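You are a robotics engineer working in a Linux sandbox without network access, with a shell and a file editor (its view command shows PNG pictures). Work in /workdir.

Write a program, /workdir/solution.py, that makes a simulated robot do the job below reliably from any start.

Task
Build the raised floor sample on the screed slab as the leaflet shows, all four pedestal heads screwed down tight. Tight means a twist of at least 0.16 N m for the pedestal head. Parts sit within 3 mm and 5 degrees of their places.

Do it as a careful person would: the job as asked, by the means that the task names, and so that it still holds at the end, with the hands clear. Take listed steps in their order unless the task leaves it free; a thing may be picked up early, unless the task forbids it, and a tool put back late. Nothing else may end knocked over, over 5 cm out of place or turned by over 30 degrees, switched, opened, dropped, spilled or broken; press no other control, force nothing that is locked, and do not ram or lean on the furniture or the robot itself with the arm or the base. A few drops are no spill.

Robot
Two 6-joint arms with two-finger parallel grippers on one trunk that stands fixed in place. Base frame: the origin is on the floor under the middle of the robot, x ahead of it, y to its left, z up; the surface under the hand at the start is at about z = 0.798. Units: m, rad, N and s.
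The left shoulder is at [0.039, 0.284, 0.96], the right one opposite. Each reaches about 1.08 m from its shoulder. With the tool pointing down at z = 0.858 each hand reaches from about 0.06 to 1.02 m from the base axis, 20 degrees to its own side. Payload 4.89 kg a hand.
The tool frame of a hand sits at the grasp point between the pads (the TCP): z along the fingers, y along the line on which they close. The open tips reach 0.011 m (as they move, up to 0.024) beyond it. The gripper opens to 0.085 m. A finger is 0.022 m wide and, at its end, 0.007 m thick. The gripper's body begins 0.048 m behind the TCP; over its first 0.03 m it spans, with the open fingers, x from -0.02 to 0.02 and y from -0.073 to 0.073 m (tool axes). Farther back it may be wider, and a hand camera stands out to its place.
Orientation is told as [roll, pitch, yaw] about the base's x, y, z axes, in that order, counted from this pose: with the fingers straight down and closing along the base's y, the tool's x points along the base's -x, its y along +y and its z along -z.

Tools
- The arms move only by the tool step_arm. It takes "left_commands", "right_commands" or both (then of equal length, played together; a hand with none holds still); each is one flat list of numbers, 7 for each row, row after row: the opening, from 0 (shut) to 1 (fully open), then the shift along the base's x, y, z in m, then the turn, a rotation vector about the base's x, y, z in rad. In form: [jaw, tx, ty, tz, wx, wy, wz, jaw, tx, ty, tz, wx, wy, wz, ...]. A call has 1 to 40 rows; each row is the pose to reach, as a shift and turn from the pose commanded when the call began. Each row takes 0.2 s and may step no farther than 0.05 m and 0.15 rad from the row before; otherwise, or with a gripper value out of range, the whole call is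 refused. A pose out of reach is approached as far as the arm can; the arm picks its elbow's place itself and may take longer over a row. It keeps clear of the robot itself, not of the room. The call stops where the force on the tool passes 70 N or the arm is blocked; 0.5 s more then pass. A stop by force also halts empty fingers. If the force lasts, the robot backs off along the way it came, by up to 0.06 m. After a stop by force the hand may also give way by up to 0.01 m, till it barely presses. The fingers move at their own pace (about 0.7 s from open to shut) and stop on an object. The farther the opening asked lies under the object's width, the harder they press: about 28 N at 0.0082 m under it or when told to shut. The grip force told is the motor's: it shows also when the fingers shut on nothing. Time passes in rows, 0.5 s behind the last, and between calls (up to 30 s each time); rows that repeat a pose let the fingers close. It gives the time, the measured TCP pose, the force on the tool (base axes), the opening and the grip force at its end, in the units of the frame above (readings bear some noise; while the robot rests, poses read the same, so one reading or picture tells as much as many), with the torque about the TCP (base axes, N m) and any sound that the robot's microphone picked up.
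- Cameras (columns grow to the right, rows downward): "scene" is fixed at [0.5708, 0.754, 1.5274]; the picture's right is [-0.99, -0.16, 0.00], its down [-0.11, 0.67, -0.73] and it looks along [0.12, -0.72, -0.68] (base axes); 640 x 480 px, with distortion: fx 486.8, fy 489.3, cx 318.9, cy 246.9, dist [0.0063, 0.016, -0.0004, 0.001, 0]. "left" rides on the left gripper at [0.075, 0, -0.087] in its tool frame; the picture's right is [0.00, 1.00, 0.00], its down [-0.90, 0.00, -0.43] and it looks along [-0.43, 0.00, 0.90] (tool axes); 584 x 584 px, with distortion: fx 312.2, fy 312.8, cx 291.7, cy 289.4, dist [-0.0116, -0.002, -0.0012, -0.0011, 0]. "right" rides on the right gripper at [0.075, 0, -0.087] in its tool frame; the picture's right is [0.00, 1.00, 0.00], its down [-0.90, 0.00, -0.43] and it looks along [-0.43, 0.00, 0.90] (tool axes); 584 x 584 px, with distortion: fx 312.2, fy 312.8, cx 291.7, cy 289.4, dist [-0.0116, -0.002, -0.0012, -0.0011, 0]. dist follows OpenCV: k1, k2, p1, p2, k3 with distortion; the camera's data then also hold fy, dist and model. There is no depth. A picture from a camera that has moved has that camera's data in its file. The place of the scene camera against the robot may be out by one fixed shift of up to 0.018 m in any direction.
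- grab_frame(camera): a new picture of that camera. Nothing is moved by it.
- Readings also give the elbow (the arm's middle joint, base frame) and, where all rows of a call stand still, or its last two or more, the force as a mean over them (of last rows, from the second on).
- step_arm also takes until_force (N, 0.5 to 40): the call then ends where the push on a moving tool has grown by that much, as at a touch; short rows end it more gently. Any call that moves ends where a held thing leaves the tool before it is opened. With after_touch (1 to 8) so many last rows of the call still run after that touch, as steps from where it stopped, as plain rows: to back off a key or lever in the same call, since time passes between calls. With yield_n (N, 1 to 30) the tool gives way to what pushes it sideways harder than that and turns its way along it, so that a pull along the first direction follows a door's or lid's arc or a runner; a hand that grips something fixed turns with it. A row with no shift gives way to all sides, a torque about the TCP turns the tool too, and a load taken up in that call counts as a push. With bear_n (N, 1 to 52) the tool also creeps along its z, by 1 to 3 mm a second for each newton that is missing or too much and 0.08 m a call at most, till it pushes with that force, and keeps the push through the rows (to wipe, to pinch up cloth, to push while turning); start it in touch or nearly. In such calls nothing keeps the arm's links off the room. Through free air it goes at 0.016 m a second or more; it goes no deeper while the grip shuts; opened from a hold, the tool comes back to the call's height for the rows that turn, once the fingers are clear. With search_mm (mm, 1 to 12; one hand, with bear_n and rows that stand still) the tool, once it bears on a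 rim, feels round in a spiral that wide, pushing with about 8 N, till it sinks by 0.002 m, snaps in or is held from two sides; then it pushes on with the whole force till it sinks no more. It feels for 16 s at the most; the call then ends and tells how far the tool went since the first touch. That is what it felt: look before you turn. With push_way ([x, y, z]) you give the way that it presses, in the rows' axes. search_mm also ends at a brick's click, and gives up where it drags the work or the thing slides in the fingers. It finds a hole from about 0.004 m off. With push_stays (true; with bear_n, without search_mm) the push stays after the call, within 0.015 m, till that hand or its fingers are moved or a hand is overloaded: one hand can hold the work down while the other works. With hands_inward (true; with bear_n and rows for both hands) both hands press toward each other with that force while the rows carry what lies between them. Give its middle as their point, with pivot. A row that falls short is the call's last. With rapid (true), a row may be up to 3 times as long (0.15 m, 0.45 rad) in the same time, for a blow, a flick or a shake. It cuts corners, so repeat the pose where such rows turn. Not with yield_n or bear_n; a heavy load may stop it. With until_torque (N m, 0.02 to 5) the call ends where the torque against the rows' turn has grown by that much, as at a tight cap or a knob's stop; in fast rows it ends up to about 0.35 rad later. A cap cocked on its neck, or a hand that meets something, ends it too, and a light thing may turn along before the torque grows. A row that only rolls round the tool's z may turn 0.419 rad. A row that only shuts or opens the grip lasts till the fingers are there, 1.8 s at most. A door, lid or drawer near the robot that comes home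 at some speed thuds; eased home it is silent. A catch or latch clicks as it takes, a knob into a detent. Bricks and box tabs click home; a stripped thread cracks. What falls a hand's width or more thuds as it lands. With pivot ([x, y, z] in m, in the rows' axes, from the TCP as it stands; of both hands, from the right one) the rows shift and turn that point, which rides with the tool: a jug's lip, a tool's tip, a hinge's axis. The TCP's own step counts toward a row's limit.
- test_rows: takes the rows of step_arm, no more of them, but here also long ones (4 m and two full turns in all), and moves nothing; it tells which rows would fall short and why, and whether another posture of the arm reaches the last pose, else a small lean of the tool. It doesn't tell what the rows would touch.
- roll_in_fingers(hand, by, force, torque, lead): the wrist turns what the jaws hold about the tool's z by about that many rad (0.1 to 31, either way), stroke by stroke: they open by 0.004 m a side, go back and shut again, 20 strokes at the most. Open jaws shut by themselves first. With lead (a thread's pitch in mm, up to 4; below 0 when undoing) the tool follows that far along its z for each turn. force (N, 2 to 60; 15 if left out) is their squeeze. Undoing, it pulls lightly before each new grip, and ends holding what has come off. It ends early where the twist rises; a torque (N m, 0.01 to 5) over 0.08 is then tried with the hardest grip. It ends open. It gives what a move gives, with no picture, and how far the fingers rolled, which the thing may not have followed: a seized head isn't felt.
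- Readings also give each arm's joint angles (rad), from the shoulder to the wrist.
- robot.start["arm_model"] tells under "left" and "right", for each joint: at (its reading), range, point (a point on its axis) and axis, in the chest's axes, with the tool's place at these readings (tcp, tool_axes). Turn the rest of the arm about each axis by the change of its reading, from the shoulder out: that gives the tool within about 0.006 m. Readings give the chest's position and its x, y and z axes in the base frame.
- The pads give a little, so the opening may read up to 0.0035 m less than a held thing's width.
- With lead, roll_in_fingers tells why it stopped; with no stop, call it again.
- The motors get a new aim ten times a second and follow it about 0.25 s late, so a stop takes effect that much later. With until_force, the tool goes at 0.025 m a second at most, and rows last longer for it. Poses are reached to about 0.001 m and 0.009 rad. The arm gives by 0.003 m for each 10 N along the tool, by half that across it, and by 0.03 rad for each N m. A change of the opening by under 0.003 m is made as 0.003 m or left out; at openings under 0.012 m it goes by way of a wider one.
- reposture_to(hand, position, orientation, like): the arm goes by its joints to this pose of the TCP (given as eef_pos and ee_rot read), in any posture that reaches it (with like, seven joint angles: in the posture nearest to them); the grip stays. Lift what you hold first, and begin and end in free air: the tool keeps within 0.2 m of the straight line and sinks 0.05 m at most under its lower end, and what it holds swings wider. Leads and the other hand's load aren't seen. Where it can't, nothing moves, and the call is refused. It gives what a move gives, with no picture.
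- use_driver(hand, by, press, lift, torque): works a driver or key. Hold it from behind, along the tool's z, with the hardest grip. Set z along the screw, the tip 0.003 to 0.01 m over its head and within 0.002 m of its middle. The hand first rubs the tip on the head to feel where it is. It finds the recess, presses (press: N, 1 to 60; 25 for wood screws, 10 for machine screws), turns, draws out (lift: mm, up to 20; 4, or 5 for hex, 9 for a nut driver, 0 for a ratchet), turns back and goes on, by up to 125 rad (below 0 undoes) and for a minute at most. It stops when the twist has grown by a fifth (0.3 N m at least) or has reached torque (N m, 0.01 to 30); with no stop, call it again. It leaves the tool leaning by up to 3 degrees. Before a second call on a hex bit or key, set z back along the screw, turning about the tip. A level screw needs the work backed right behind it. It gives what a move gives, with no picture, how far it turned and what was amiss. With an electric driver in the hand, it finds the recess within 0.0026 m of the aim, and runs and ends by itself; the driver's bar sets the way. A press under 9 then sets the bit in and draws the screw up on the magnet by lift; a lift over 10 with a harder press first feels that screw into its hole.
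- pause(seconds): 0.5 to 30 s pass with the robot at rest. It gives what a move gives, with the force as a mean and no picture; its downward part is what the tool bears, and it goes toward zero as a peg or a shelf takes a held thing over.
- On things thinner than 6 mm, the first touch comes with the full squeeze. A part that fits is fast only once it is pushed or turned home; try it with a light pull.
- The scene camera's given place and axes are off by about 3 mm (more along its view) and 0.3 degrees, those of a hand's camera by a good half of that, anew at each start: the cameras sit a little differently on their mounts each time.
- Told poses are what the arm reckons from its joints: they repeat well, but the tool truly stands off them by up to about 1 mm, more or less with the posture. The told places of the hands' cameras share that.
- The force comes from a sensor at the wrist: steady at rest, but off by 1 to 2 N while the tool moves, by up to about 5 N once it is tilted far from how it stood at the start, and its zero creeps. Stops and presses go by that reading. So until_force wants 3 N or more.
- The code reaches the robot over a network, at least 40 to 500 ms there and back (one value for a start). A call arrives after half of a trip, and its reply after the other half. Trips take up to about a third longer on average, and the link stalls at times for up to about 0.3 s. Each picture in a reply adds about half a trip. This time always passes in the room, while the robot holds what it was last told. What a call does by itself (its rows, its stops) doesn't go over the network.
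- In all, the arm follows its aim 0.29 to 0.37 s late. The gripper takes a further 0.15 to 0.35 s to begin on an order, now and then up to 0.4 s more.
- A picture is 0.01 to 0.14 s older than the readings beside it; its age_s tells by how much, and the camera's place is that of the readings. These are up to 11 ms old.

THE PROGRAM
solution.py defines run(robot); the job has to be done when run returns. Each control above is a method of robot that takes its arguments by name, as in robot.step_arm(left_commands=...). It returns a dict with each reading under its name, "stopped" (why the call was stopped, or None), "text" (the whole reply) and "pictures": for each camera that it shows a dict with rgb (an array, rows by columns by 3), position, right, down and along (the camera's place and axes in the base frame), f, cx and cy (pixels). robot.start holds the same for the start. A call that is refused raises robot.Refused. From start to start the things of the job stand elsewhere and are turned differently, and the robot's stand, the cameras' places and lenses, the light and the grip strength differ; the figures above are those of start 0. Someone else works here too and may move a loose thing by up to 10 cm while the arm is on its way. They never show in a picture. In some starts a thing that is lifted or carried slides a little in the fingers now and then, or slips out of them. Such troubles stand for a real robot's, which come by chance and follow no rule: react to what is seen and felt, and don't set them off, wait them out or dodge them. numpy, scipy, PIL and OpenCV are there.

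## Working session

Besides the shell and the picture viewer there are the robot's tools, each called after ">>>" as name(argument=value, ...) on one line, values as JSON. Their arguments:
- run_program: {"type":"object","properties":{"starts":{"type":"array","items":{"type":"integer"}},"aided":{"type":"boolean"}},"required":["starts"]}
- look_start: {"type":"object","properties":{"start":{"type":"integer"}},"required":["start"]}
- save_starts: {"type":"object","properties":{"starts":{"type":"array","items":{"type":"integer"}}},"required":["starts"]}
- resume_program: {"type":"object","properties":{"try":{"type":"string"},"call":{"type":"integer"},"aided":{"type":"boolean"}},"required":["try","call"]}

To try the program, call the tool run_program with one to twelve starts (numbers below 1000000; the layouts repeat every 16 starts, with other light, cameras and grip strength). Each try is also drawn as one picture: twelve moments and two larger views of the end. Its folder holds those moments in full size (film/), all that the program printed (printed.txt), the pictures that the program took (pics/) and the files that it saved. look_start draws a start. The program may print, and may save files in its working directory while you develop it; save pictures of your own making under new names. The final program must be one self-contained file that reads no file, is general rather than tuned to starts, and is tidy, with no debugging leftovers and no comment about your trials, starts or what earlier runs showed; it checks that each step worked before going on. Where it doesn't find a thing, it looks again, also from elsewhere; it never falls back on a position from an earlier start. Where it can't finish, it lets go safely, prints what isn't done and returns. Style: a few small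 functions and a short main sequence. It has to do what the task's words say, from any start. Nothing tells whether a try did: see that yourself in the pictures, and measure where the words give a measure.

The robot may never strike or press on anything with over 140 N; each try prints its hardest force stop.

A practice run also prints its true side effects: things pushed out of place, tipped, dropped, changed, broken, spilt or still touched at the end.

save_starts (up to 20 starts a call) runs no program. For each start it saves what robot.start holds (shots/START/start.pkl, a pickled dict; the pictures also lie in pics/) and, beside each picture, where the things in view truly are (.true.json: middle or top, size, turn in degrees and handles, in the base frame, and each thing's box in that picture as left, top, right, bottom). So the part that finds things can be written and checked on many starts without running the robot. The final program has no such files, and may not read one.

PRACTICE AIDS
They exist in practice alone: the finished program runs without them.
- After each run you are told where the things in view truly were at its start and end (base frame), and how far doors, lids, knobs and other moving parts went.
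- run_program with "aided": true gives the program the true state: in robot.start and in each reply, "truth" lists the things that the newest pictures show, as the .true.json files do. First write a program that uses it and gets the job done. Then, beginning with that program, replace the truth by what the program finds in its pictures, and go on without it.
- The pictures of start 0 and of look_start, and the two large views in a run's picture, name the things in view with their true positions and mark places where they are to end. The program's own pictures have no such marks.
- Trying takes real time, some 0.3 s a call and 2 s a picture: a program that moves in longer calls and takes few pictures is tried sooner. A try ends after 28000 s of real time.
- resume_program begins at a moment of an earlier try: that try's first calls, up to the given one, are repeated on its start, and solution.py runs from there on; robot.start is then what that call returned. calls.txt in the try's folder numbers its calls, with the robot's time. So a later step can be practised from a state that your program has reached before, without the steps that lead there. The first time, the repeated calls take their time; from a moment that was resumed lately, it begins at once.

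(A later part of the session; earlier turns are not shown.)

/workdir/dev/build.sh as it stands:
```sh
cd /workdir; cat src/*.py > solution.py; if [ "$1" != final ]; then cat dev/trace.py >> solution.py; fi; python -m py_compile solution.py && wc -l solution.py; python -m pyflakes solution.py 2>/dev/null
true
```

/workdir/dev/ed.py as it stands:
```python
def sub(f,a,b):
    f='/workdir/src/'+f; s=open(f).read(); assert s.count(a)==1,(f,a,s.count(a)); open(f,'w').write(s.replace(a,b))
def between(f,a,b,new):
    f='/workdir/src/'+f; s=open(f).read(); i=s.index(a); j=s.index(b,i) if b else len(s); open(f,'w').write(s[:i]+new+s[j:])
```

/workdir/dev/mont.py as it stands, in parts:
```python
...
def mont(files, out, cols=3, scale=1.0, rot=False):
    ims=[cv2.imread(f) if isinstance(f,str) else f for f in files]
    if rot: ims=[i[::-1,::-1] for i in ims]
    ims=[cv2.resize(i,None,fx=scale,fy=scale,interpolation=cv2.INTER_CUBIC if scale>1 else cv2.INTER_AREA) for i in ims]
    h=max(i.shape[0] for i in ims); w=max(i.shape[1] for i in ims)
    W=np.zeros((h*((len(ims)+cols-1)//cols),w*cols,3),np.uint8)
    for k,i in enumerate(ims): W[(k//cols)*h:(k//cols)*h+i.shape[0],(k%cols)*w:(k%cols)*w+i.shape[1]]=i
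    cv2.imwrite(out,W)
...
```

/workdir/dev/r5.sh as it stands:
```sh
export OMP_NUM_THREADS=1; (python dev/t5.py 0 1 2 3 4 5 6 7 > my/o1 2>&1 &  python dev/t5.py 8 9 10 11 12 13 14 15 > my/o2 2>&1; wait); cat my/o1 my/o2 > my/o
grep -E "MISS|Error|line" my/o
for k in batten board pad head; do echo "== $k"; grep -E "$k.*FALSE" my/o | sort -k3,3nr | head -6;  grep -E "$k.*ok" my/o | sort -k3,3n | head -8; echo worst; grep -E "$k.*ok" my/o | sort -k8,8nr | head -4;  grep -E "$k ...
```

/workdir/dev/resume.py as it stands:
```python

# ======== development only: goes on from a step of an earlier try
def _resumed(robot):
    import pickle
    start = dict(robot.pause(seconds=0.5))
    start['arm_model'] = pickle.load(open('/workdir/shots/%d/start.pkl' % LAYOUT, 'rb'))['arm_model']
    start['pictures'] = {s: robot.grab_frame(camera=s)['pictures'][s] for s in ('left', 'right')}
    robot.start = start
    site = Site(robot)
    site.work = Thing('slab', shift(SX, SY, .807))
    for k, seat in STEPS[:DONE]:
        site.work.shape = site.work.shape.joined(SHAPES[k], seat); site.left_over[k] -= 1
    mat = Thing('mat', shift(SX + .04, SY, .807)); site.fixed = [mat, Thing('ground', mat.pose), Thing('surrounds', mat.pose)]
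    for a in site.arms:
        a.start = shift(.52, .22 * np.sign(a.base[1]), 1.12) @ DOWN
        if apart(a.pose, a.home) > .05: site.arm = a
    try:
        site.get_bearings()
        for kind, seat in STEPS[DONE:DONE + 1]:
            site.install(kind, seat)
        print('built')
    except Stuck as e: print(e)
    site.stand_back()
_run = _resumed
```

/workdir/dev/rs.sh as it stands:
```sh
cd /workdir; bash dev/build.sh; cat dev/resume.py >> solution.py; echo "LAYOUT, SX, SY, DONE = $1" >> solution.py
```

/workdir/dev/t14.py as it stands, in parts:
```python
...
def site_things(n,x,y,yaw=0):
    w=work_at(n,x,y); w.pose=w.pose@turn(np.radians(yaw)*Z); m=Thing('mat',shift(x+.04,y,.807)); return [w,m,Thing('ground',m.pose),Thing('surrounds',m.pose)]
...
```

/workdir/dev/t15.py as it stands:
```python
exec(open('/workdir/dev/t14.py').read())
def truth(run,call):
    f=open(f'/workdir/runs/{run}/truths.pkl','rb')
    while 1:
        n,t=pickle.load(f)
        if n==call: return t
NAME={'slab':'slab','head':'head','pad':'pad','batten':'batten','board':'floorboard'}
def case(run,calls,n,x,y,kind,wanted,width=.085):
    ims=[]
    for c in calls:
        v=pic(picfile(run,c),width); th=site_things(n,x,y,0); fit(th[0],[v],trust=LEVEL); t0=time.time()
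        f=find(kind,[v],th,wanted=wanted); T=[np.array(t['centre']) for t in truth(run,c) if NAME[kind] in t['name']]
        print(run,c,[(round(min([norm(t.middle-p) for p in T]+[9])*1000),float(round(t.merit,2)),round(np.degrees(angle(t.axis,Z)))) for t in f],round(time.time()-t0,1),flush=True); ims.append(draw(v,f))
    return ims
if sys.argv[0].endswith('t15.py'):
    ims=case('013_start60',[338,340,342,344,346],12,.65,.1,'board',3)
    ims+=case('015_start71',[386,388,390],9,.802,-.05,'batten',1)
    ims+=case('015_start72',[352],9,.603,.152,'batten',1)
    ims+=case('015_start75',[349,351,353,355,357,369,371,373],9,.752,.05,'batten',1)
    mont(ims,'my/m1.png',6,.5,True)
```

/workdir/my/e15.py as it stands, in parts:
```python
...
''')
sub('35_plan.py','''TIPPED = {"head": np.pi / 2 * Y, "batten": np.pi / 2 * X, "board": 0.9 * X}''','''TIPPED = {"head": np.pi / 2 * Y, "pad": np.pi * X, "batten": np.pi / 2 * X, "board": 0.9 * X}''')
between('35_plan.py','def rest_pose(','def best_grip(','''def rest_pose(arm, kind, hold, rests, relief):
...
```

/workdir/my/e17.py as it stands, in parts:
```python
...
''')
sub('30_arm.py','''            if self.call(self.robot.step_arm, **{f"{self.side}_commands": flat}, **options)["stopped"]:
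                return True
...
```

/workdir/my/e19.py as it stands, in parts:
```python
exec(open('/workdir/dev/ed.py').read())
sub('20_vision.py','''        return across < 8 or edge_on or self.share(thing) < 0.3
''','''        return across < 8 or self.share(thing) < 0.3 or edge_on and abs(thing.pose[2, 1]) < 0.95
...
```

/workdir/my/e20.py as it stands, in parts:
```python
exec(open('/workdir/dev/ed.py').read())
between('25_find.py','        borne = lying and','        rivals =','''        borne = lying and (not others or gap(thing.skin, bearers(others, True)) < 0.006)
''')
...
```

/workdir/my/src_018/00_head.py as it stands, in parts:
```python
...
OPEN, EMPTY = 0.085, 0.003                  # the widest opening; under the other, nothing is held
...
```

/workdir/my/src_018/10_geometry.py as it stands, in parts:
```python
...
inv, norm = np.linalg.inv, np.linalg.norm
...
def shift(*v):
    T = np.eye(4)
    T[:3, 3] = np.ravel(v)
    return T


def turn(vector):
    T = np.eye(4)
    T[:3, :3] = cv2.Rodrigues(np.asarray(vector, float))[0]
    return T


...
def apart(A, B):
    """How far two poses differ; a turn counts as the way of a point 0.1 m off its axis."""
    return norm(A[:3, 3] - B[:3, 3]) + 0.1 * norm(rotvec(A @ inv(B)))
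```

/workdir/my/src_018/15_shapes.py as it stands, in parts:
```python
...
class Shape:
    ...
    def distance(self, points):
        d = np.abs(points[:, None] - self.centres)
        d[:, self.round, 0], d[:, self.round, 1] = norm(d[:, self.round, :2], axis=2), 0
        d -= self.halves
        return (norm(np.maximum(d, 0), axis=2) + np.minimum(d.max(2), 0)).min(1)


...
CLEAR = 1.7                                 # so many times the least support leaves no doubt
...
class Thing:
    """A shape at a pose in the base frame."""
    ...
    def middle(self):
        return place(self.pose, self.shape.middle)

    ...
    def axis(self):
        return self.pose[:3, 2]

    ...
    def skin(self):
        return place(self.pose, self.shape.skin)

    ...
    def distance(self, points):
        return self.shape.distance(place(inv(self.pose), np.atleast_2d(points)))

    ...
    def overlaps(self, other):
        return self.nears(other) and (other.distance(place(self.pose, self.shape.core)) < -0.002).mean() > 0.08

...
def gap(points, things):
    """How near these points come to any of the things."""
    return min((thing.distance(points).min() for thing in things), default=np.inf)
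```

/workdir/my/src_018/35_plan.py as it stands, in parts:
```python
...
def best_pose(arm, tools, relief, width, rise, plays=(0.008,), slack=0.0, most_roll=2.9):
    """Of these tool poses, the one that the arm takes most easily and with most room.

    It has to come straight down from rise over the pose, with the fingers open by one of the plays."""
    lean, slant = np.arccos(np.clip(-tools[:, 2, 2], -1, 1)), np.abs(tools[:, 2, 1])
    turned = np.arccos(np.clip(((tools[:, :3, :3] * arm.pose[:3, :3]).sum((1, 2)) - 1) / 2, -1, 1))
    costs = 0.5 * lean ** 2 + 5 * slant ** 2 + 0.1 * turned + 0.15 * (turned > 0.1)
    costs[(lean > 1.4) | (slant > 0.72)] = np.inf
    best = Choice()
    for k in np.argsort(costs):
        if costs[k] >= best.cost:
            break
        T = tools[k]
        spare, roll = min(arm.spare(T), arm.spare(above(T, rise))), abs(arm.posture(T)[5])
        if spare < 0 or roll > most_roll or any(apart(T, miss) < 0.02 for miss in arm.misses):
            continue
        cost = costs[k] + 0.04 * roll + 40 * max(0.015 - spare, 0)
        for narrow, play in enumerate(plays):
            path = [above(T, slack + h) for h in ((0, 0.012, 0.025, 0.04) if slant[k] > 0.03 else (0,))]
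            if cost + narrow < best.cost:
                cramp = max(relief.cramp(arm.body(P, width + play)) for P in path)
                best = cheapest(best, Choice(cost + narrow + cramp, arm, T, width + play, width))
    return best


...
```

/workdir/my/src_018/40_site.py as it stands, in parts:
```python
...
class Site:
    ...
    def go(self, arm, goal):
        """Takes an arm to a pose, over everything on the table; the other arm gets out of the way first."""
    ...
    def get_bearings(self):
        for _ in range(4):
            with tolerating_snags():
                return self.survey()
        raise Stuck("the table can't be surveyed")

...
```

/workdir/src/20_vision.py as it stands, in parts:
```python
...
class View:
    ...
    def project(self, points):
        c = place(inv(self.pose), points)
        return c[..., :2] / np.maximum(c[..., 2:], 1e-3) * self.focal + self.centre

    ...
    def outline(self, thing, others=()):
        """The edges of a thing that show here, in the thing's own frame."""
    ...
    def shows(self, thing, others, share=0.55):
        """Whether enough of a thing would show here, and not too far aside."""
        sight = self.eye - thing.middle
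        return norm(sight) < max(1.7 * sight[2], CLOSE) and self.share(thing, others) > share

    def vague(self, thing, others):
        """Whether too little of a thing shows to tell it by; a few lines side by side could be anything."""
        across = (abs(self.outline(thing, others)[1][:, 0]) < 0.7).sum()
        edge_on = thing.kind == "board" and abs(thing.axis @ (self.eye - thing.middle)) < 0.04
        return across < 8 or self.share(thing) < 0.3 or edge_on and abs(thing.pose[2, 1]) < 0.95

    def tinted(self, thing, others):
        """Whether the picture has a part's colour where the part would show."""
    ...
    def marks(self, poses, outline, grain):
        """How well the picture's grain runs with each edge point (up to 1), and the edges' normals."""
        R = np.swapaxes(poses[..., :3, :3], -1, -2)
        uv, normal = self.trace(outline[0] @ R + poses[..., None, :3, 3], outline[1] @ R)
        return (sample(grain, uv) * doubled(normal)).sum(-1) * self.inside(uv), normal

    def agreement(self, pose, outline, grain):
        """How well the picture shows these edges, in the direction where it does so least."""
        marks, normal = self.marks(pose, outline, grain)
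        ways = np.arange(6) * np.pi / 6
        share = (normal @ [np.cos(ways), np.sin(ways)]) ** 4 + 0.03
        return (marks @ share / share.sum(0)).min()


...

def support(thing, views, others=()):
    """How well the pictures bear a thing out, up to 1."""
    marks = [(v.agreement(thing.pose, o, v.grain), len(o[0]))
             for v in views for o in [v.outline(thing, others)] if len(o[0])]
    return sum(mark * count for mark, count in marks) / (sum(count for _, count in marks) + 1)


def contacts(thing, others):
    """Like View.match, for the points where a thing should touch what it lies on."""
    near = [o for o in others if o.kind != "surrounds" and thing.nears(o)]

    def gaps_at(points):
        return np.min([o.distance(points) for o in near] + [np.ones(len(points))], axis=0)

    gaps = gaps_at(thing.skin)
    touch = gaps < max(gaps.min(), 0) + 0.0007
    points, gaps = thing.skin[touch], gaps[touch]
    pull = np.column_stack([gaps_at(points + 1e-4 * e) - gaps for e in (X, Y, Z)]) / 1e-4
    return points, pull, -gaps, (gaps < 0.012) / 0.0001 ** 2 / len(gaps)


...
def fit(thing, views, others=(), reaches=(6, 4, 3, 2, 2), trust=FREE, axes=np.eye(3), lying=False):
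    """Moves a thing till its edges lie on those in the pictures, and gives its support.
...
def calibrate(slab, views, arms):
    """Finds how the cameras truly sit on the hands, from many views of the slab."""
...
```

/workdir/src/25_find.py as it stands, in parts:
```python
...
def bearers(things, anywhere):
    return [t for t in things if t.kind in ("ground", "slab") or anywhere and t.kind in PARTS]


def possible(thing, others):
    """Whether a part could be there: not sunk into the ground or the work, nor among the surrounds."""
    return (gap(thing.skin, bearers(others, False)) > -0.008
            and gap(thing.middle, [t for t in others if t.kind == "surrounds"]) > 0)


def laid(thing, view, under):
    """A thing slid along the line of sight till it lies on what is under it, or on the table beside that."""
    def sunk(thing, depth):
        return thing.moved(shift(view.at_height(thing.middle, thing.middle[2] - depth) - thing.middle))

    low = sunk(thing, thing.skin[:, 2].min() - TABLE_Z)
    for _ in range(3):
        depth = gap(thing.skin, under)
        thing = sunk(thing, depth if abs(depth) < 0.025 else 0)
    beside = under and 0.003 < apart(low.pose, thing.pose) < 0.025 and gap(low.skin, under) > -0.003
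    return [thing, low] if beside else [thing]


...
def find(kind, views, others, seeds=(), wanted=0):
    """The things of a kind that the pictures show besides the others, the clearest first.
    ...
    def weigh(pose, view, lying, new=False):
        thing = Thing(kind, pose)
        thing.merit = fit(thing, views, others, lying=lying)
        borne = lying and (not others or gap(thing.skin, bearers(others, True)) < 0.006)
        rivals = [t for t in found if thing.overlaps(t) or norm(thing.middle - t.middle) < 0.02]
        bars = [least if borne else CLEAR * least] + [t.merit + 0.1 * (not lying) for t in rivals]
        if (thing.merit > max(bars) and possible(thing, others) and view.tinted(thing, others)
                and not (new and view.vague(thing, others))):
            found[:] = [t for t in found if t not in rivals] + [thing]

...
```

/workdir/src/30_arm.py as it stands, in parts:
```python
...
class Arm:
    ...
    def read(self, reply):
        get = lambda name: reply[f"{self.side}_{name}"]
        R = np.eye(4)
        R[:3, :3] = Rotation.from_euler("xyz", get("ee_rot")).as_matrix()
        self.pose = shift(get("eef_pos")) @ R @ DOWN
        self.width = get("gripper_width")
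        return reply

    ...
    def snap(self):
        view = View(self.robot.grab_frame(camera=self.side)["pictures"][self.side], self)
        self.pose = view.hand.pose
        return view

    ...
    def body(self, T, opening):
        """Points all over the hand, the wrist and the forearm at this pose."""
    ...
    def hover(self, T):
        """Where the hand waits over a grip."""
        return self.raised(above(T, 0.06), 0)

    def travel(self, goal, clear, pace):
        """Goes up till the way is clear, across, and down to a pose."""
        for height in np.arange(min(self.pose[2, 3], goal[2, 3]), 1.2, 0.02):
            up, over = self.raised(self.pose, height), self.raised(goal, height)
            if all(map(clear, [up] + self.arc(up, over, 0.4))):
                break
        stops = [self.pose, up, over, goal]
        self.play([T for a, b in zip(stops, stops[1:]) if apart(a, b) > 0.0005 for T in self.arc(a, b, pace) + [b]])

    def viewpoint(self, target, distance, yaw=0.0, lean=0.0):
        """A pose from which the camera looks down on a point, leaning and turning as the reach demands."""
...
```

```bash
cd /workdir; cat > my/q9.py <<'E'
exec(open('/workdir/dev/t16.py').read())
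def picfile2(run,call):
    run='/workdir/runs/'+run
    calls=[int(l[1:].split()[0]) for l in open(run+'/log.txt') if '  snap' in l]
    files=sorted(glob.glob(run+'/pics/*t.png'),key=lambda f:int(f.split('/')[-1].split('_')[0]))
    return calls,files[-len(calls):]
calls,files=picfile2('022_start75',0); ims=[]
th=site_things(9,.751,.05,0)
for c,f in list(zip(calls,files))[2:32]:
    v=pic(f,.085)
    best=None
    for s in(1,-1):
      for yaw in (105,-75,15):
        t=Thing('batten',shift(.525,.142,.811)@turn(np.radians(yaw)*Z)@turn(s*np.pi/2*X)@shift(0,0,-.019))
        if not v.shows(t,[],.4): continue
        t.merit=fit(t,[v],th,lying=True)
        if not best or t.merit>best.merit: best=t
    if best:
        o=v.outline(best,th); m,nm=v.marks(best.pose,o,v.grain); body=o[0][:,2]<.0245
        print(c,round(best.merit,2),best.middle.round(3),best.axis.round(2),'body',m[body].mean().round(2),v.agreement(best.pose,(o[0][body],o[1][body]),v.grain).round(2),'pegs',m[~body].mean().round(2),(~body).sum(),body.sum(),[(t.middle.round(3).tolist(),float(round(t.merit,2))) for t in find('batten',[v],th,wanted=1)])
        u=v.project(best.middle).astype(int); im=cv2.copyMakeBorder(v.image.clip(0,255).astype(np.uint8)[...,::-1],150,150,150,150,0); ims.append(im[u[1]:u[1]+300,u[0]:u[0]+300].copy())
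mont(ims[:10],'my/m1.png',5,1,True)
E
python my/q9.py
```

```text
5 0.33 [0.526 0.143 0.811] [-0.96 -0.27  0.  ] body 0.54 0.25 pegs 0.3 120 209 [([0.529, 0.145, 0.812], 0.39)]
7 0.36 [0.528 0.143 0.811] [-0.95 -0.3   0.  ] body 0.98 0.81 pegs 0.15 63 177 []
15 0.16 [0.525 0.144 0.811] [-0.97 -0.26  0.01] body 0.43 0.31 pegs -0.18 6 98 []
18 0.03 [0.525 0.145 0.811] [-0.96 -0.29 -0.  ] body 0.48 0.02 pegs 0.22 72 135 [([0.401, 0.063, 0.881], 0.52)]
38 0.39 [0.526 0.144 0.811] [-0.95 -0.3  -0.01] body 0.74 0.46 pegs 0.26 120 210 []
40 0.34 [0.526 0.144 0.811] [-0.96 -0.29 -0.  ] body 0.74 0.32 pegs 0.28 96 183 []
48 0.31 [0.526 0.144 0.811] [-0.95 -0.3   0.  ] body 0.91 0.83 pegs 0.14 90 189 []
51 0.13 [0.526 0.143 0.811] [-0.96 -0.3  -0.  ] body 0.53 0.18 pegs 0.13 96 160 []
61 0.33 [0.528 0.141 0.811] [-0.95 -0.3   0.  ] body 0.95 0.85 pegs 0.15 94 259 []
62 0.33 [0.528 0.141 0.811] [-0.95 -0.3   0.  ] body 0.95 0.84 pegs 0.15 94 259 []
66 0.25 [0.528 0.142 0.811] [-0.95 -0.3   0.01] body 0.83 0.54 pegs 0.31 31 121 []Traceback (most recent call last):
  File "/workdir/my/q9.py", line 22, in <module>
    mont(ims[:10],'my/m1.png',5,1,True)
    ~~~~^^^^^^^^^^^^^^^^^^^^^^^^^^^^^^^
  File "/workdir/dev/mont.py", line 5, in mont
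    ims=[cv2.resize(i,None,fx=scale,fy=scale,interpolation=cv2.INTER_CUBIC if scale>1 else cv2.INTER_AREA) for i in ims]
         ~~~~~~~~~~^^^^^^^^^^^^^^^^^^^^^^^^^^^^^^^^^^^^^^^^^^^^^^^^^^^^^^^^^^^^^^^^^^^^^^^^^^^^^^^^^^^^^^^
cv2.error: OpenCV(4.12.0) /io/opencv/modules/imgproc/src/resize.cpp:4208: error: (-215:Assertion failed) !ssize.empty() in function 'resize'
```

View /workdir/my/m1.png

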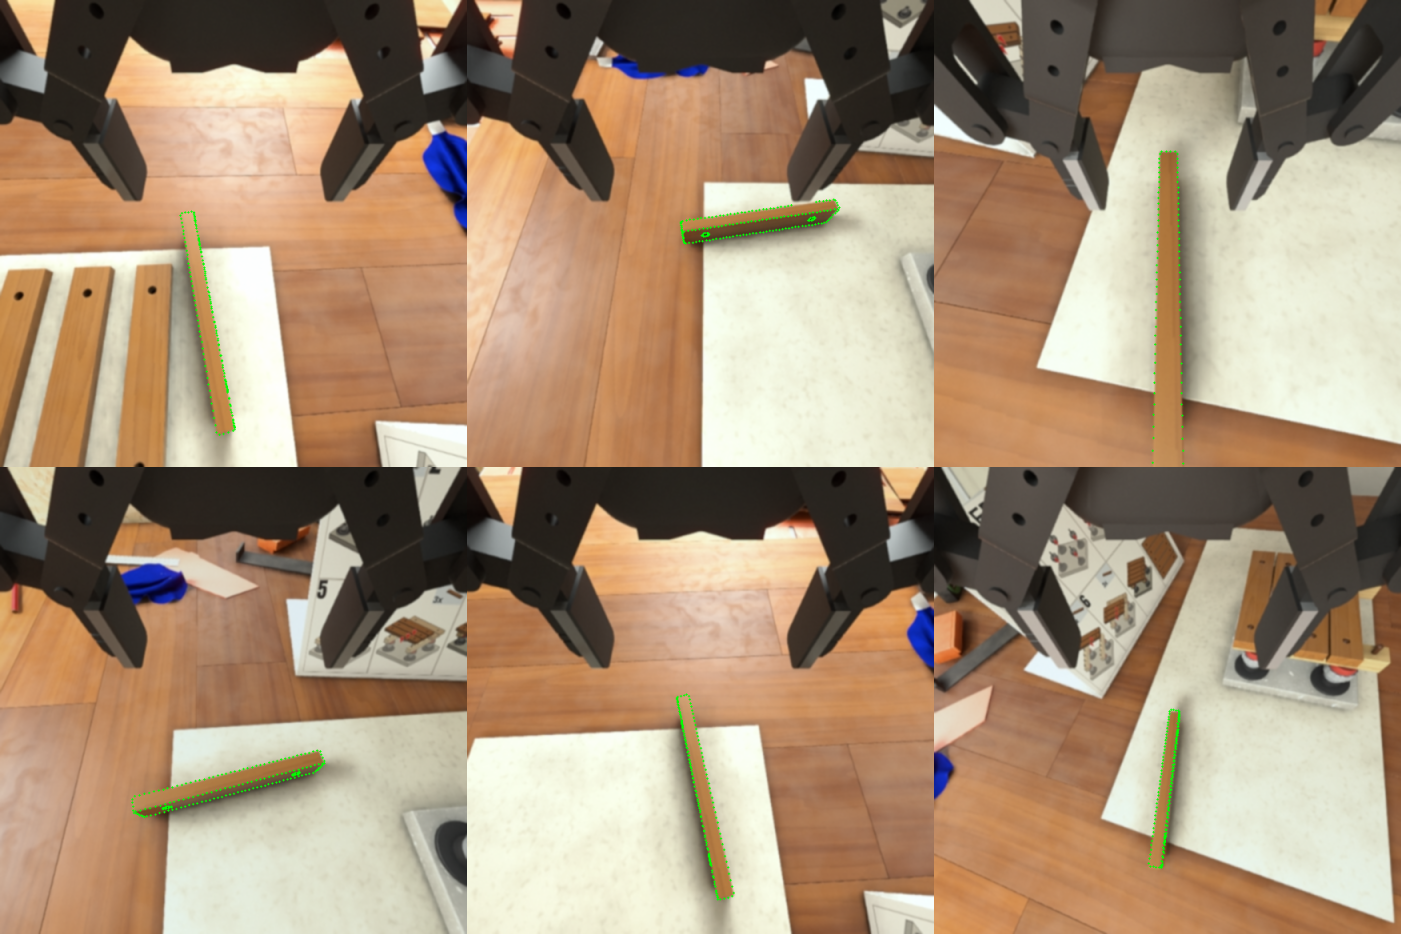

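```bash
cd /workdir; sed -i 's/u=v.project(best.middle).astype(int);/u=v.project(best.middle).astype(int).clip(0,583);/; s/,\[(t.middle.round(3).tolist(),float(round(t.merit,2))) for t in find(.batten.,\[v\],th,wanted=1)\])/)/' my/q9.py; python my/q9.py >/dev/null
```

```text
(no output)
```

View /workdir/my/m1.png

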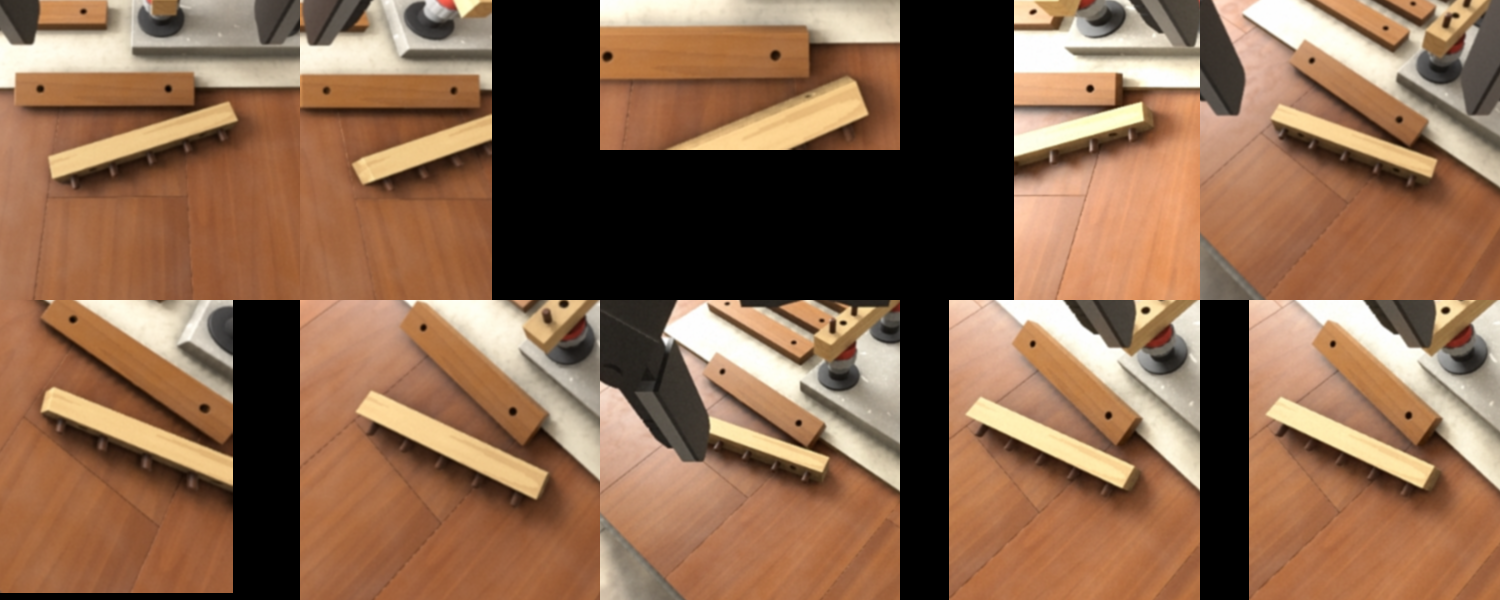

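```bash
cd /workdir; cat > my/e21.py <<'E'
exec(open('/workdir/dev/ed.py').read())
between('20_vision.py','def support(','def contacts(','''def support(thing, views, others=()):
    """How well the pictures bear a thing out, up to 1. Pegs that stick out sideways hardly show on the floor."""
    total, count = 0, 1
    for view in views:
        points, tangents = view.outline(thing, others)
        if thing.kind == "batten" and thing.axis[2] < 0.5:
            keep = (points[:, 2] < 0.025) | (np.arange(len(points)) % 4 == 0)
            points, tangents = points[keep], tangents[keep]
        if len(points):
            total += view.agreement(thing.pose, (points, tangents), view.grain) * len(points)
            count += len(points)
    return total / count


''')
between('25_find.py','def possible(','def laid(','''def possible(part, others):
    """Whether a part could lie there: borne about its middle, not sunk into anything, nor among the surrounds."""
    gaps = np.min([t.distance(part.skin) for t in bearers(others, True)], axis=0)
    borne = part.shape.skin[gaps < 0.03, 0]
    return ((borne < 0.025).any() and (borne > -0.025).any() and gap(part.skin, bearers(others, False)) > -0.008
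            and gap(part.middle, [t for t in others if t.kind == "surrounds"]) > 0)


''')
between('25_find.py','        borne = lying and','            found[:] =','''        touching = lying and (kind == "slab" or gap(thing.skin, bearers(others, True)) < 0.006)
        rivals = [t for t in found if thing.overlaps(t) or norm(thing.middle - t.middle) < 0.02]
        bars = [least if touching else CLEAR * least] + [t.merit + 0.1 * (not lying) for t in rivals]
        if (thing.merit > max(bars) and (kind == "slab" or possible(thing, others + found))
                and view.tinted(thing, others) and not (new and view.vague(thing, others))):
''')
sub('35_plan.py','''        if spare < 0 or roll > most_roll or any(apart(T, miss) < 0.02 for miss in arm.misses):
''','''        if spare < 0 or roll > most_roll or arm.has_missed(T):
''')
sub('30_arm.py','''    def travel(self''','''    def has_missed(self, T):
        return any(apart(P, miss) < 0.02 for miss in self.misses for P in (T, self.hover(T)))

    def travel(self''')
E
python my/e21.py; python - <<'E'
s=open('/workdir/dev/resume.py').read()
s=s.replace("""    try:
        site.get_bearings()""","""    close = []
    for arm in site.arms[::-1]:
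        arm.jaw = OPEN
        for yaw, lean in ((0, 0.6), (0, 0), (1.6, 0), (2.7, 0), (-1.6, 0.1)):
            site.go(arm, arm.viewpoint(site.work.middle + .03 * Z, .28, yaw, lean)); close.append(arm.snap())
    calibrate(site.work, close, site.arms)
    try:
        site.get_bearings()""")
open('/workdir/dev/resume.py','w').write(s)
E
bash dev/build.sh; cat > my/q10.py <<'E'
exec(open('/workdir/my/q9.py').read().split('for c,f in')[0])
V=[pic(f,.085) for f in files[2:14]]; t0=time.time()
b=find('board',V,th,wanted=5)[:5]
print([(t.middle.round(3).tolist(),float(round(t.merit,2)),t.axis.round(1).tolist()) for t in find('batten',V,th,wanted=1)],time.time()-t0)
V=[pic(f,.085) for f in files[15:27]]
print([(t.middle.round(3).tolist(),float(round(t.merit,2)),t.axis.round(1).tolist()) for t in find('batten',V,th,wanted=1)])
E
python my/q10.py & python dev/t15.py 2>&1 | tail -17; wait; python my/q6.py
```

```text
1602 solution.py
[] 38.9009735584259
[([0.526, 0.145, 0.811], 0.37, [-1.0, -0.3, -0.0])]
013_start60 338 [] 3.2
013_start60 340 [(3, 0.77, 0)] 2.5
013_start60 342 [(2, 0.86, 0)] 3.1
013_start60 344 [] 3.3
013_start60 346 [(3, 0.77, 1)] 3.9
015_start71 386 [(3, 0.66, 90)] 7.2
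015_start71 388 [(2, 0.76, 89)] 7.2
015_start71 390 [(4, 0.61, 92)] 6.8
015_start72 352 [(3, 0.7, 90)] 5.6
015_start75 349 [(3, 0.68, 16)] 5.9
015_start75 351 [(3, 0.7, 16)] 3.1
015_start75 353 [(3, 0.71, 16)] 5.8
015_start75 355 [(3, 0.7, 15)] 5.4
015_start75 357 [(3, 0.75, 16)] 3.6
015_start75 369 [(3, 0.6, 90), (37, 0.4, 100)] 5.2
015_start75 371 [] 3.6
015_start75 373 [] 3.7
```

```bash
cd /workdir; bash dev/rs.sh "11, .752, .05, 9"
```

```text
1602 solution.py
```

>>> resume_program(try="015_start75", call=369)

```text
start 75: the program ran to its end; ended at 1341 s after 84 calls; force stops 0; side effects: none; picture: runs/023_start75/film.png
truly, at the start (base frame, m): rubber pad middle [0.792, -0.284, 0.813], turned 77.0 degrees; rubber pad middle [0.929, -0.322, 0.813], turned -109.0 degrees; rubber pad middle [0.922, -0.017, 0.813], turned -14.0 degrees; rubber pad middle [0.861, -0.3, 0.813], turned -116.0 degrees; pegged batten middle [0.752, -0.106, 0.826], turned -90.0 degrees; pegged batten middle [0.801, -0.165, 0.826], turned 84.0 degrees; drilled floorboard middle [0.607, 0.193, 0.814], turned -94.0 degrees; drilled floorboard middle [0.706, 0.302, 0.814], turned -90.0 degrees; drilled floorboard middle [0.775, 0.302, 0.814], turned -90.0 degrees; drilled floorboard middle [0.844, 0.302, 0.814], turned -90.0 degrees; drilled floorboard middle [0.949, 0.208, 0.814], turned -84.0 degrees; pedestal head middle [0.599, 0.049, 0.829], turned -104.0 degrees; pedestal head middle [0.959, -0.255, 0.829], turned -138.0 degrees; pedestal head middle [0.596, -0.166, 0.82], turned -168.0 degrees; pedestal head middle [0.953, -0.093, 0.829], turned -146.0 degrees; screed slab middle [0.752, 0.05, 0.832], turned -90.0 degrees
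truly, at the end (base frame, m): rubber pad middle [0.814, -0.025, 0.877], turned 76.0 degrees; rubber pad middle [0.688, -0.025, 0.877], turned -99.0 degrees; rubber pad middle [0.814, 0.125, 0.877], turned -18.0 degrees; rubber pad middle [0.688, 0.125, 0.877], turned -148.0 degrees; pegged batten middle [0.752, -0.024, 0.903], turned 90.0 degrees; pegged batten middle [0.752, 0.125, 0.903], turned 90.0 degrees; drilled floorboard middle [0.597, 0.193, 0.813], turned -90.0 degrees; drilled floorboard middle [0.706, 0.302, 0.814], turned -90.0 degrees; drilled floorboard middle [0.775, 0.302, 0.814], turned -90.0 degrees; drilled floorboard middle [0.844, 0.302, 0.814], turned -90.0 degrees; drilled floorboard middle [0.949, 0.208, 0.814], turned -84.0 degrees; pedestal head middle [0.814, -0.025, 0.872], turned -20.0 degrees; pedestal head middle [0.689, 0.125, 0.872], turned -76.0 degrees; pedestal head middle [0.688, -0.025, 0.872], turned 120.0 degrees; pedestal head middle [0.815, 0.125, 0.872], turned -50.0 degrees; screed slab middle [0.751, 0.05, 0.832], turned -90.0 degrees
built
```

```bash
cd /workdir; grep -E "survey|look|choose|grasp|SNAG|set_aside|install" runs/023*/log.txt | tr -d "'" | cut -c1-150 | head -30
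```

```text
[52 t1239] survey slab [752.2, 50.1, 807.2] {batten: 1, board: 5} (37.5s)
[52 t1239] choose batten right cost 9.1 at [526.9, 142.4, 811.6] tilt 94 lean 34 slant 0.01 open 0.024 hold [0.0, 16.9, 47.7]  (0.3s)
[54 t1272] look {batten: 1, board: 5} lost 0 sharp [batten 0.65] (0.3s)
[54 t1272] choose batten right cost 8.3 at [525.8, 141.7, 811.1] tilt 90 lean 30 slant -0.00 open 0.024 hold [0.0, 16.9, 47.7]  (0.2s)
[57 t1280] grasp w 0.0081 off [0.1, 0.5, -0.6] (0.0s)
[65 t1300] set_aside done (0.4s)
[65 t1300] choose batten left cost 1.3 at [499.6, 81.3, 816.9] tilt 0 lean 0 slant 0.00 open 0.042 hold [0.0, 0.0, 28.0]  (0.3s)
[69 t1312] look {batten: 1, board: 5} lost 0 sharp [batten 0.76] (0.7s)
[69 t1312] choose batten left cost 0.4 at [501.0, 81.8, 817.0] tilt 0 lean 0 slant 0.00 open 0.042 hold [0.0, 0.0, 28.0]  (0.1s)
[72 t1320] grasp w 0.026 off [0.1, -0.4, 0.6] (0.0s)
[82 t1335] install ======== batten {head: 0, pad: 0, batten: 0, board: 5} empty next seat board 0.10 (3.1s)
```

```bash
cd /workdir; bash dev/rs.sh "7, .802, -.05, 9"
```

```text
1602 solution.py
```

>>> resume_program(try="015_start71", call=384)

```text
start 71: the program ran to its end; ended at 1427 s after 92 calls; force stops 0; side effects: none; picture: runs/024_start71/film.png
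truly, at the start (base frame, m): rubber pad middle [0.787, -0.207, 0.813], turned 112.0 degrees; rubber pad middle [0.685, -0.449, 0.804], turned 84.0 degrees; rubber pad middle [0.876, -0.201, 0.813], turned 83.0 degrees; rubber pad middle [1.022, -0.33, 0.813], turned -39.0 degrees; pegged batten middle [0.806, -0.322, 0.826], turned -78.0 degrees; pegged batten middle [0.802, -0.262, 0.826], turned -90.0 degrees; drilled floorboard middle [0.649, 0.238, 0.814], turned 105.0 degrees; drilled floorboard middle [0.756, 0.202, 0.814], turned -90.0 degrees; drilled floorboard middle [0.825, 0.202, 0.814], turned -90.0 degrees; drilled floorboard middle [0.894, 0.202, 0.814], turned -90.0 degrees; drilled floorboard middle [0.996, 0.122, 0.814], turned 90.0 degrees; pedestal head middle [0.653, -0.327, 0.829], turned -38.0 degrees; pedestal head middle [0.795, -0.415, 0.829], turned -107.0 degrees; pedestal head middle [0.938, -0.528, 0.824], turned 134.0 degrees; pedestal head middle [0.957, -0.292, 0.829], turned -174.0 degrees; screed slab middle [0.802, -0.05, 0.832], turned -90.0 degrees
truly, at the end (base frame, m): rubber pad middle [0.864, 0.025, 0.877], turned 69.0 degrees; rubber pad middle [0.74, -0.126, 0.877], turned 84.0 degrees; rubber pad middle [0.866, -0.124, 0.877], turned 36.0 degrees; rubber pad middle [0.738, 0.024, 0.877], turned -41.0 degrees; pegged batten middle [0.802, -0.125, 0.903], turned -90.0 degrees; pegged batten middle [0.802, 0.025, 0.903], turned -90.0 degrees; drilled floorboard middle [0.648, 0.238, 0.814], turned 105.0 degrees; drilled floorboard middle [0.756, 0.202, 0.814], turned -90.0 degrees; drilled floorboard middle [0.825, 0.202, 0.814], turned -90.0 degrees; drilled floorboard middle [0.894, 0.202, 0.814], turned -90.0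 degrees; drilled floorboard middle [0.996, 0.122, 0.814], turned 90.0 degrees; pedestal head middle [0.739, -0.125, 0.872], turned 47.0 degrees; pedestal head middle [0.864, 0.026, 0.872], turned 160.0 degrees; pedestal head middle [0.865, -0.124, 0.872], turned -179.0 degrees; pedestal head middle [0.738, 0.025, 0.872], turned -98.0 degrees; screed slab middle [0.802, -0.05, 0.832], turned -90.0 degrees
built
```

```bash
cd /workdir; grep -E "survey|look|choose|grasp|SNAG|set_aside|install" runs/024*/log.txt | tr -d "'" | cut -c1-150 | head -24; bash dev/rs.sh "8, .602, .15, 9"
```

```text
[51 t1295] survey slab [801.5, -50.7, 807.6] {batten: 1, board: 5} (30.4s)
[51 t1295] choose batten right cost 15.6 at [812.9, -119.2, 842.2] tilt 89 lean 1 slant 0.01 open 0.070 hold [63.0, -26.1, 12.0]  (0.2s)
[53 t1328] look {batten: 1, board: 5} lost 0 sharp [batten 0.61] (1.9s)
[53 t1328] choose batten right cost 14.6 at [812.6, -118.8, 841.2] tilt 89 lean 1 slant 0.01 open 0.070 hold [63.0, -26.1, 12.0]  (0.2s)
[56 t1338] grasp w 0.0239 off [-0.1, 0.6, -0.1] (0.0s)
[63 t1354] set_aside done (0.2s)
[63 t1354] choose batten right cost 9.1 at [521.8, 80.3, 812.0] tilt 90 lean 30 slant -0.01 open 0.024 hold [0.0, 16.9, 47.7]  (0.2s)
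[65 t1359] look {batten: 1, board: 5} lost 0 sharp [batten 0.60] (0.4s)
[65 t1359] choose batten right cost 8.3 at [521.8, 80.5, 811.2] tilt 90 lean 30 slant -0.00 open 0.024 hold [0.0, 16.9, 47.7]  (0.2s)
[68 t1367] grasp w 0.0079 off [-0.2, -0.3, 0.4] (0.0s)
[76 t1390] set_aside done (0.4s)
[76 t1390] choose batten right cost 1.4 at [541.2, 79.7, 817.2] tilt 0 lean 0 slant -0.00 open 0.042 hold [0.0, 0.0, 28.0]  (0.5s)
[78 t1395] look {batten: 1, board: 5} lost 0 sharp [batten 0.73] (0.9s)
[78 t1395] choose batten right cost 0.4 at [540.8, 79.9, 817.1] tilt 0 lean 0 slant -0.00 open 0.042 hold [0.0, 0.0, 28.0]  (0.3s)
[81 t1404] grasp w 0.0259 off [-0.2, 0.2, 0.6] (0.0s)
[90 t1420] install ======== batten {head: 0, pad: 0, batten: 0, board: 5} empty next seat board 0.00 (6.5s)
1602 solution.py
```

>>> resume_program(try="015_start72", call=346)

```text
start 72: the program ran to its end; ended at 1363 s after 104 calls; force stops 0; side effects: none; picture: runs/025_start72/film.png
truly, at the start (base frame, m): rubber pad middle [0.497, -0.227, 0.813], turned 106.0 degrees; rubber pad middle [0.735, -0.194, 0.813], turned -10.0 degrees; rubber pad middle [0.818, -0.158, 0.813], turned -123.0 degrees; rubber pad middle [0.805, -0.036, 0.813], turned -5.0 degrees; pegged batten middle [0.602, -0.006, 0.826], turned -90.0 degrees; pegged batten middle [0.624, -0.061, 0.826], turned 89.0 degrees; drilled floorboard middle [0.469, 0.464, 0.814], turned 102.0 degrees; drilled floorboard middle [0.556, 0.402, 0.814], turned -90.0 degrees; drilled floorboard middle [0.614, 0.444, 0.814], turned 93.0 degrees; drilled floorboard middle [0.697, 0.454, 0.814], turned 95.0 degrees; drilled floorboard middle [0.782, 0.488, 0.814], turned 83.0 degrees; pedestal head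 middle [0.759, 0.059, 0.829], turned -124.0 degrees; pedestal head middle [0.577, -0.126, 0.834], turned -90.0 degrees; pedestal head middle [0.803, -0.327, 0.82], turned 86.0 degrees; pedestal head middle [0.75, 0.15, 0.829], turned -4.0 degrees; screed slab middle [0.602, 0.15, 0.832], turned -90.0 degrees
truly, at the end (base frame, m): rubber pad middle [0.664, 0.228, 0.877], turned 146.0 degrees; rubber pad middle [0.542, 0.076, 0.877], turned -4.0 degrees; rubber pad middle [0.539, 0.225, 0.877], turned -116.0 degrees; rubber pad middle [0.668, 0.078, 0.877], turned -32.0 degrees; pegged batten middle [0.605, 0.077, 0.903], turned -89.0 degrees; pegged batten middle [0.602, 0.227, 0.903], turned 91.0 degrees; drilled floorboard middle [0.469, 0.464, 0.814], turned 102.0 degrees; drilled floorboard middle [0.556, 0.402, 0.814], turned -90.0 degrees; drilled floorboard middle [0.614, 0.444, 0.814], turned 93.0 degrees; drilled floorboard middle [0.697, 0.454, 0.814], turned 95.0 degrees; drilled floorboard middle [0.782, 0.488, 0.814], turned 83.0 degrees; pedestal head middle [0.539, 0.225, 0.872], turned 97.0 degrees; pedestal head middle [0.665, 0.228, 0.872], turned -88.0 degrees; pedestal head middle [0.542, 0.075, 0.872], turned 42.0 degrees; pedestal head middle [0.668, 0.078, 0.872], turned -46.0 degrees; screed slab middle [0.603, 0.152, 0.832], turned -89.0 degrees
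Snag: the batten has slipped out
built
```

```bash
cd /workdir; grep -E "survey|look|choose|grasp|SNAG|set_aside|install" runs/025*/log.txt | tr -d "'" | cut -c1-150 | head -24
```

```text
[52 t1220] survey slab [603.3, 152.4, 807.9] {batten: 1, board: 5} (21.3s)
[52 t1220] choose batten left cost 12.6 at [769.5, 201.9, 820.1] tilt 90 lean 20 slant 0.00 open 0.024 hold [-0.0, -18.3, 44.7]  (0.3s)
[55 t1248] look {batten: 1, board: 5} lost 0 sharp [batten 0.58] (1.2s)
[55 t1248] choose batten left cost 11.4 at [770.1, 201.6, 820.1] tilt 89 lean 19 slant -0.00 open 0.024 hold [-0.0, -18.3, 44.7]  (0.2s)
[58 t1258] grasp w 0.008 off [-0.0, -0.2, 0.5] (0.0s)
[65 t1274] set_aside done (0.3s)
[65 t1274] choose batten left cost 9.0 at [619.8, -60.2, 819.4] tilt 90 lean 40 slant 0.00 open 0.024 hold [-0.0, -14.9, 50.5]  (0.3s)
[67 t1276] look {batten: 1, board: 5} lost 0 sharp [batten 0.46] (4.8s)
[67 t1276] choose batten left cost 8.2 at [619.8, -59.5, 820.1] tilt 90 lean 40 slant 0.00 open 0.024 hold [-0.0, -14.9, 50.5]  (0.2s)
[69 t1282] look {batten: 1, board: 5} lost 0 sharp [batten 0.49] (4.3s)
[69 t1282] choose batten left cost 8.2 at [619.7, -59.6, 820.1] tilt 89 lean 39 slant -0.00 open 0.024 hold [-0.0, -14.9, 50.5]  (0.2s)
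[71 t1288] look {batten: 1, board: 5} lost 0 sharp [batten 0.49] (4.9s)
[71 t1288] choose batten left cost 8.2 at [619.7, -59.5, 820.1] tilt 89 lean 39 slant -0.00 open 0.024 hold [-0.0, -14.9, 50.5]  (0.2s)
[73 t1296] look {batten: 1, board: 5} lost 0 sharp [batten 0.81] (0.4s)
[73 t1296] choose batten left cost 8.4 at [619.6, -58.7, 820.1] tilt 90 lean 40 slant 0.00 open 0.024 hold [-0.0, -14.9, 50.5]  (0.2s)
[76 t1305] grasp w 0.008 off [0.9, -0.4, -0.7] (0.0s)
[81 t1316] SNAG in go the batten has slipped out
[88 t1330] look {batten: 1, board: 5} lost 0 sharp [] (0.8s)
[88 t1330] choose batten left cost 0.9 at [405.9, -1.5, 823.1] tilt 3 lean 3 slant 0.04 open 0.042 hold [0.0, 0.0, 28.0]  (0.3s)
[90 t1334] look {batten: 1, board: 5} lost 0 sharp [batten 0.70] (1.1s)
[90 t1334] choose batten left cost 0.3 at [406.0, -1.4, 822.2] tilt 4 lean 4 slant 0.05 open 0.042 hold [0.0, 0.0, 28.0]  (0.1s)
[93 t1343] grasp w 0.026 off [-0.4, -0.3, 0.1] (0.0s)
[102 t1356] install ======== batten {head: 0, pad: 0, batten: 0, board: 5} empty next seat board 0.19 (23.1s)
```

```bash
cd /workdir; bash dev/build.sh; cp -r src my/src_026; bash dev/r5.sh >/dev/null 2>&1; grep -E "MISS|FALSE|Error" my/o | head; for k in batten board pad head; do grep -cE "$k.*ok" my/o; done
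```

```text
1602 solution.py
32
80
64
64
```

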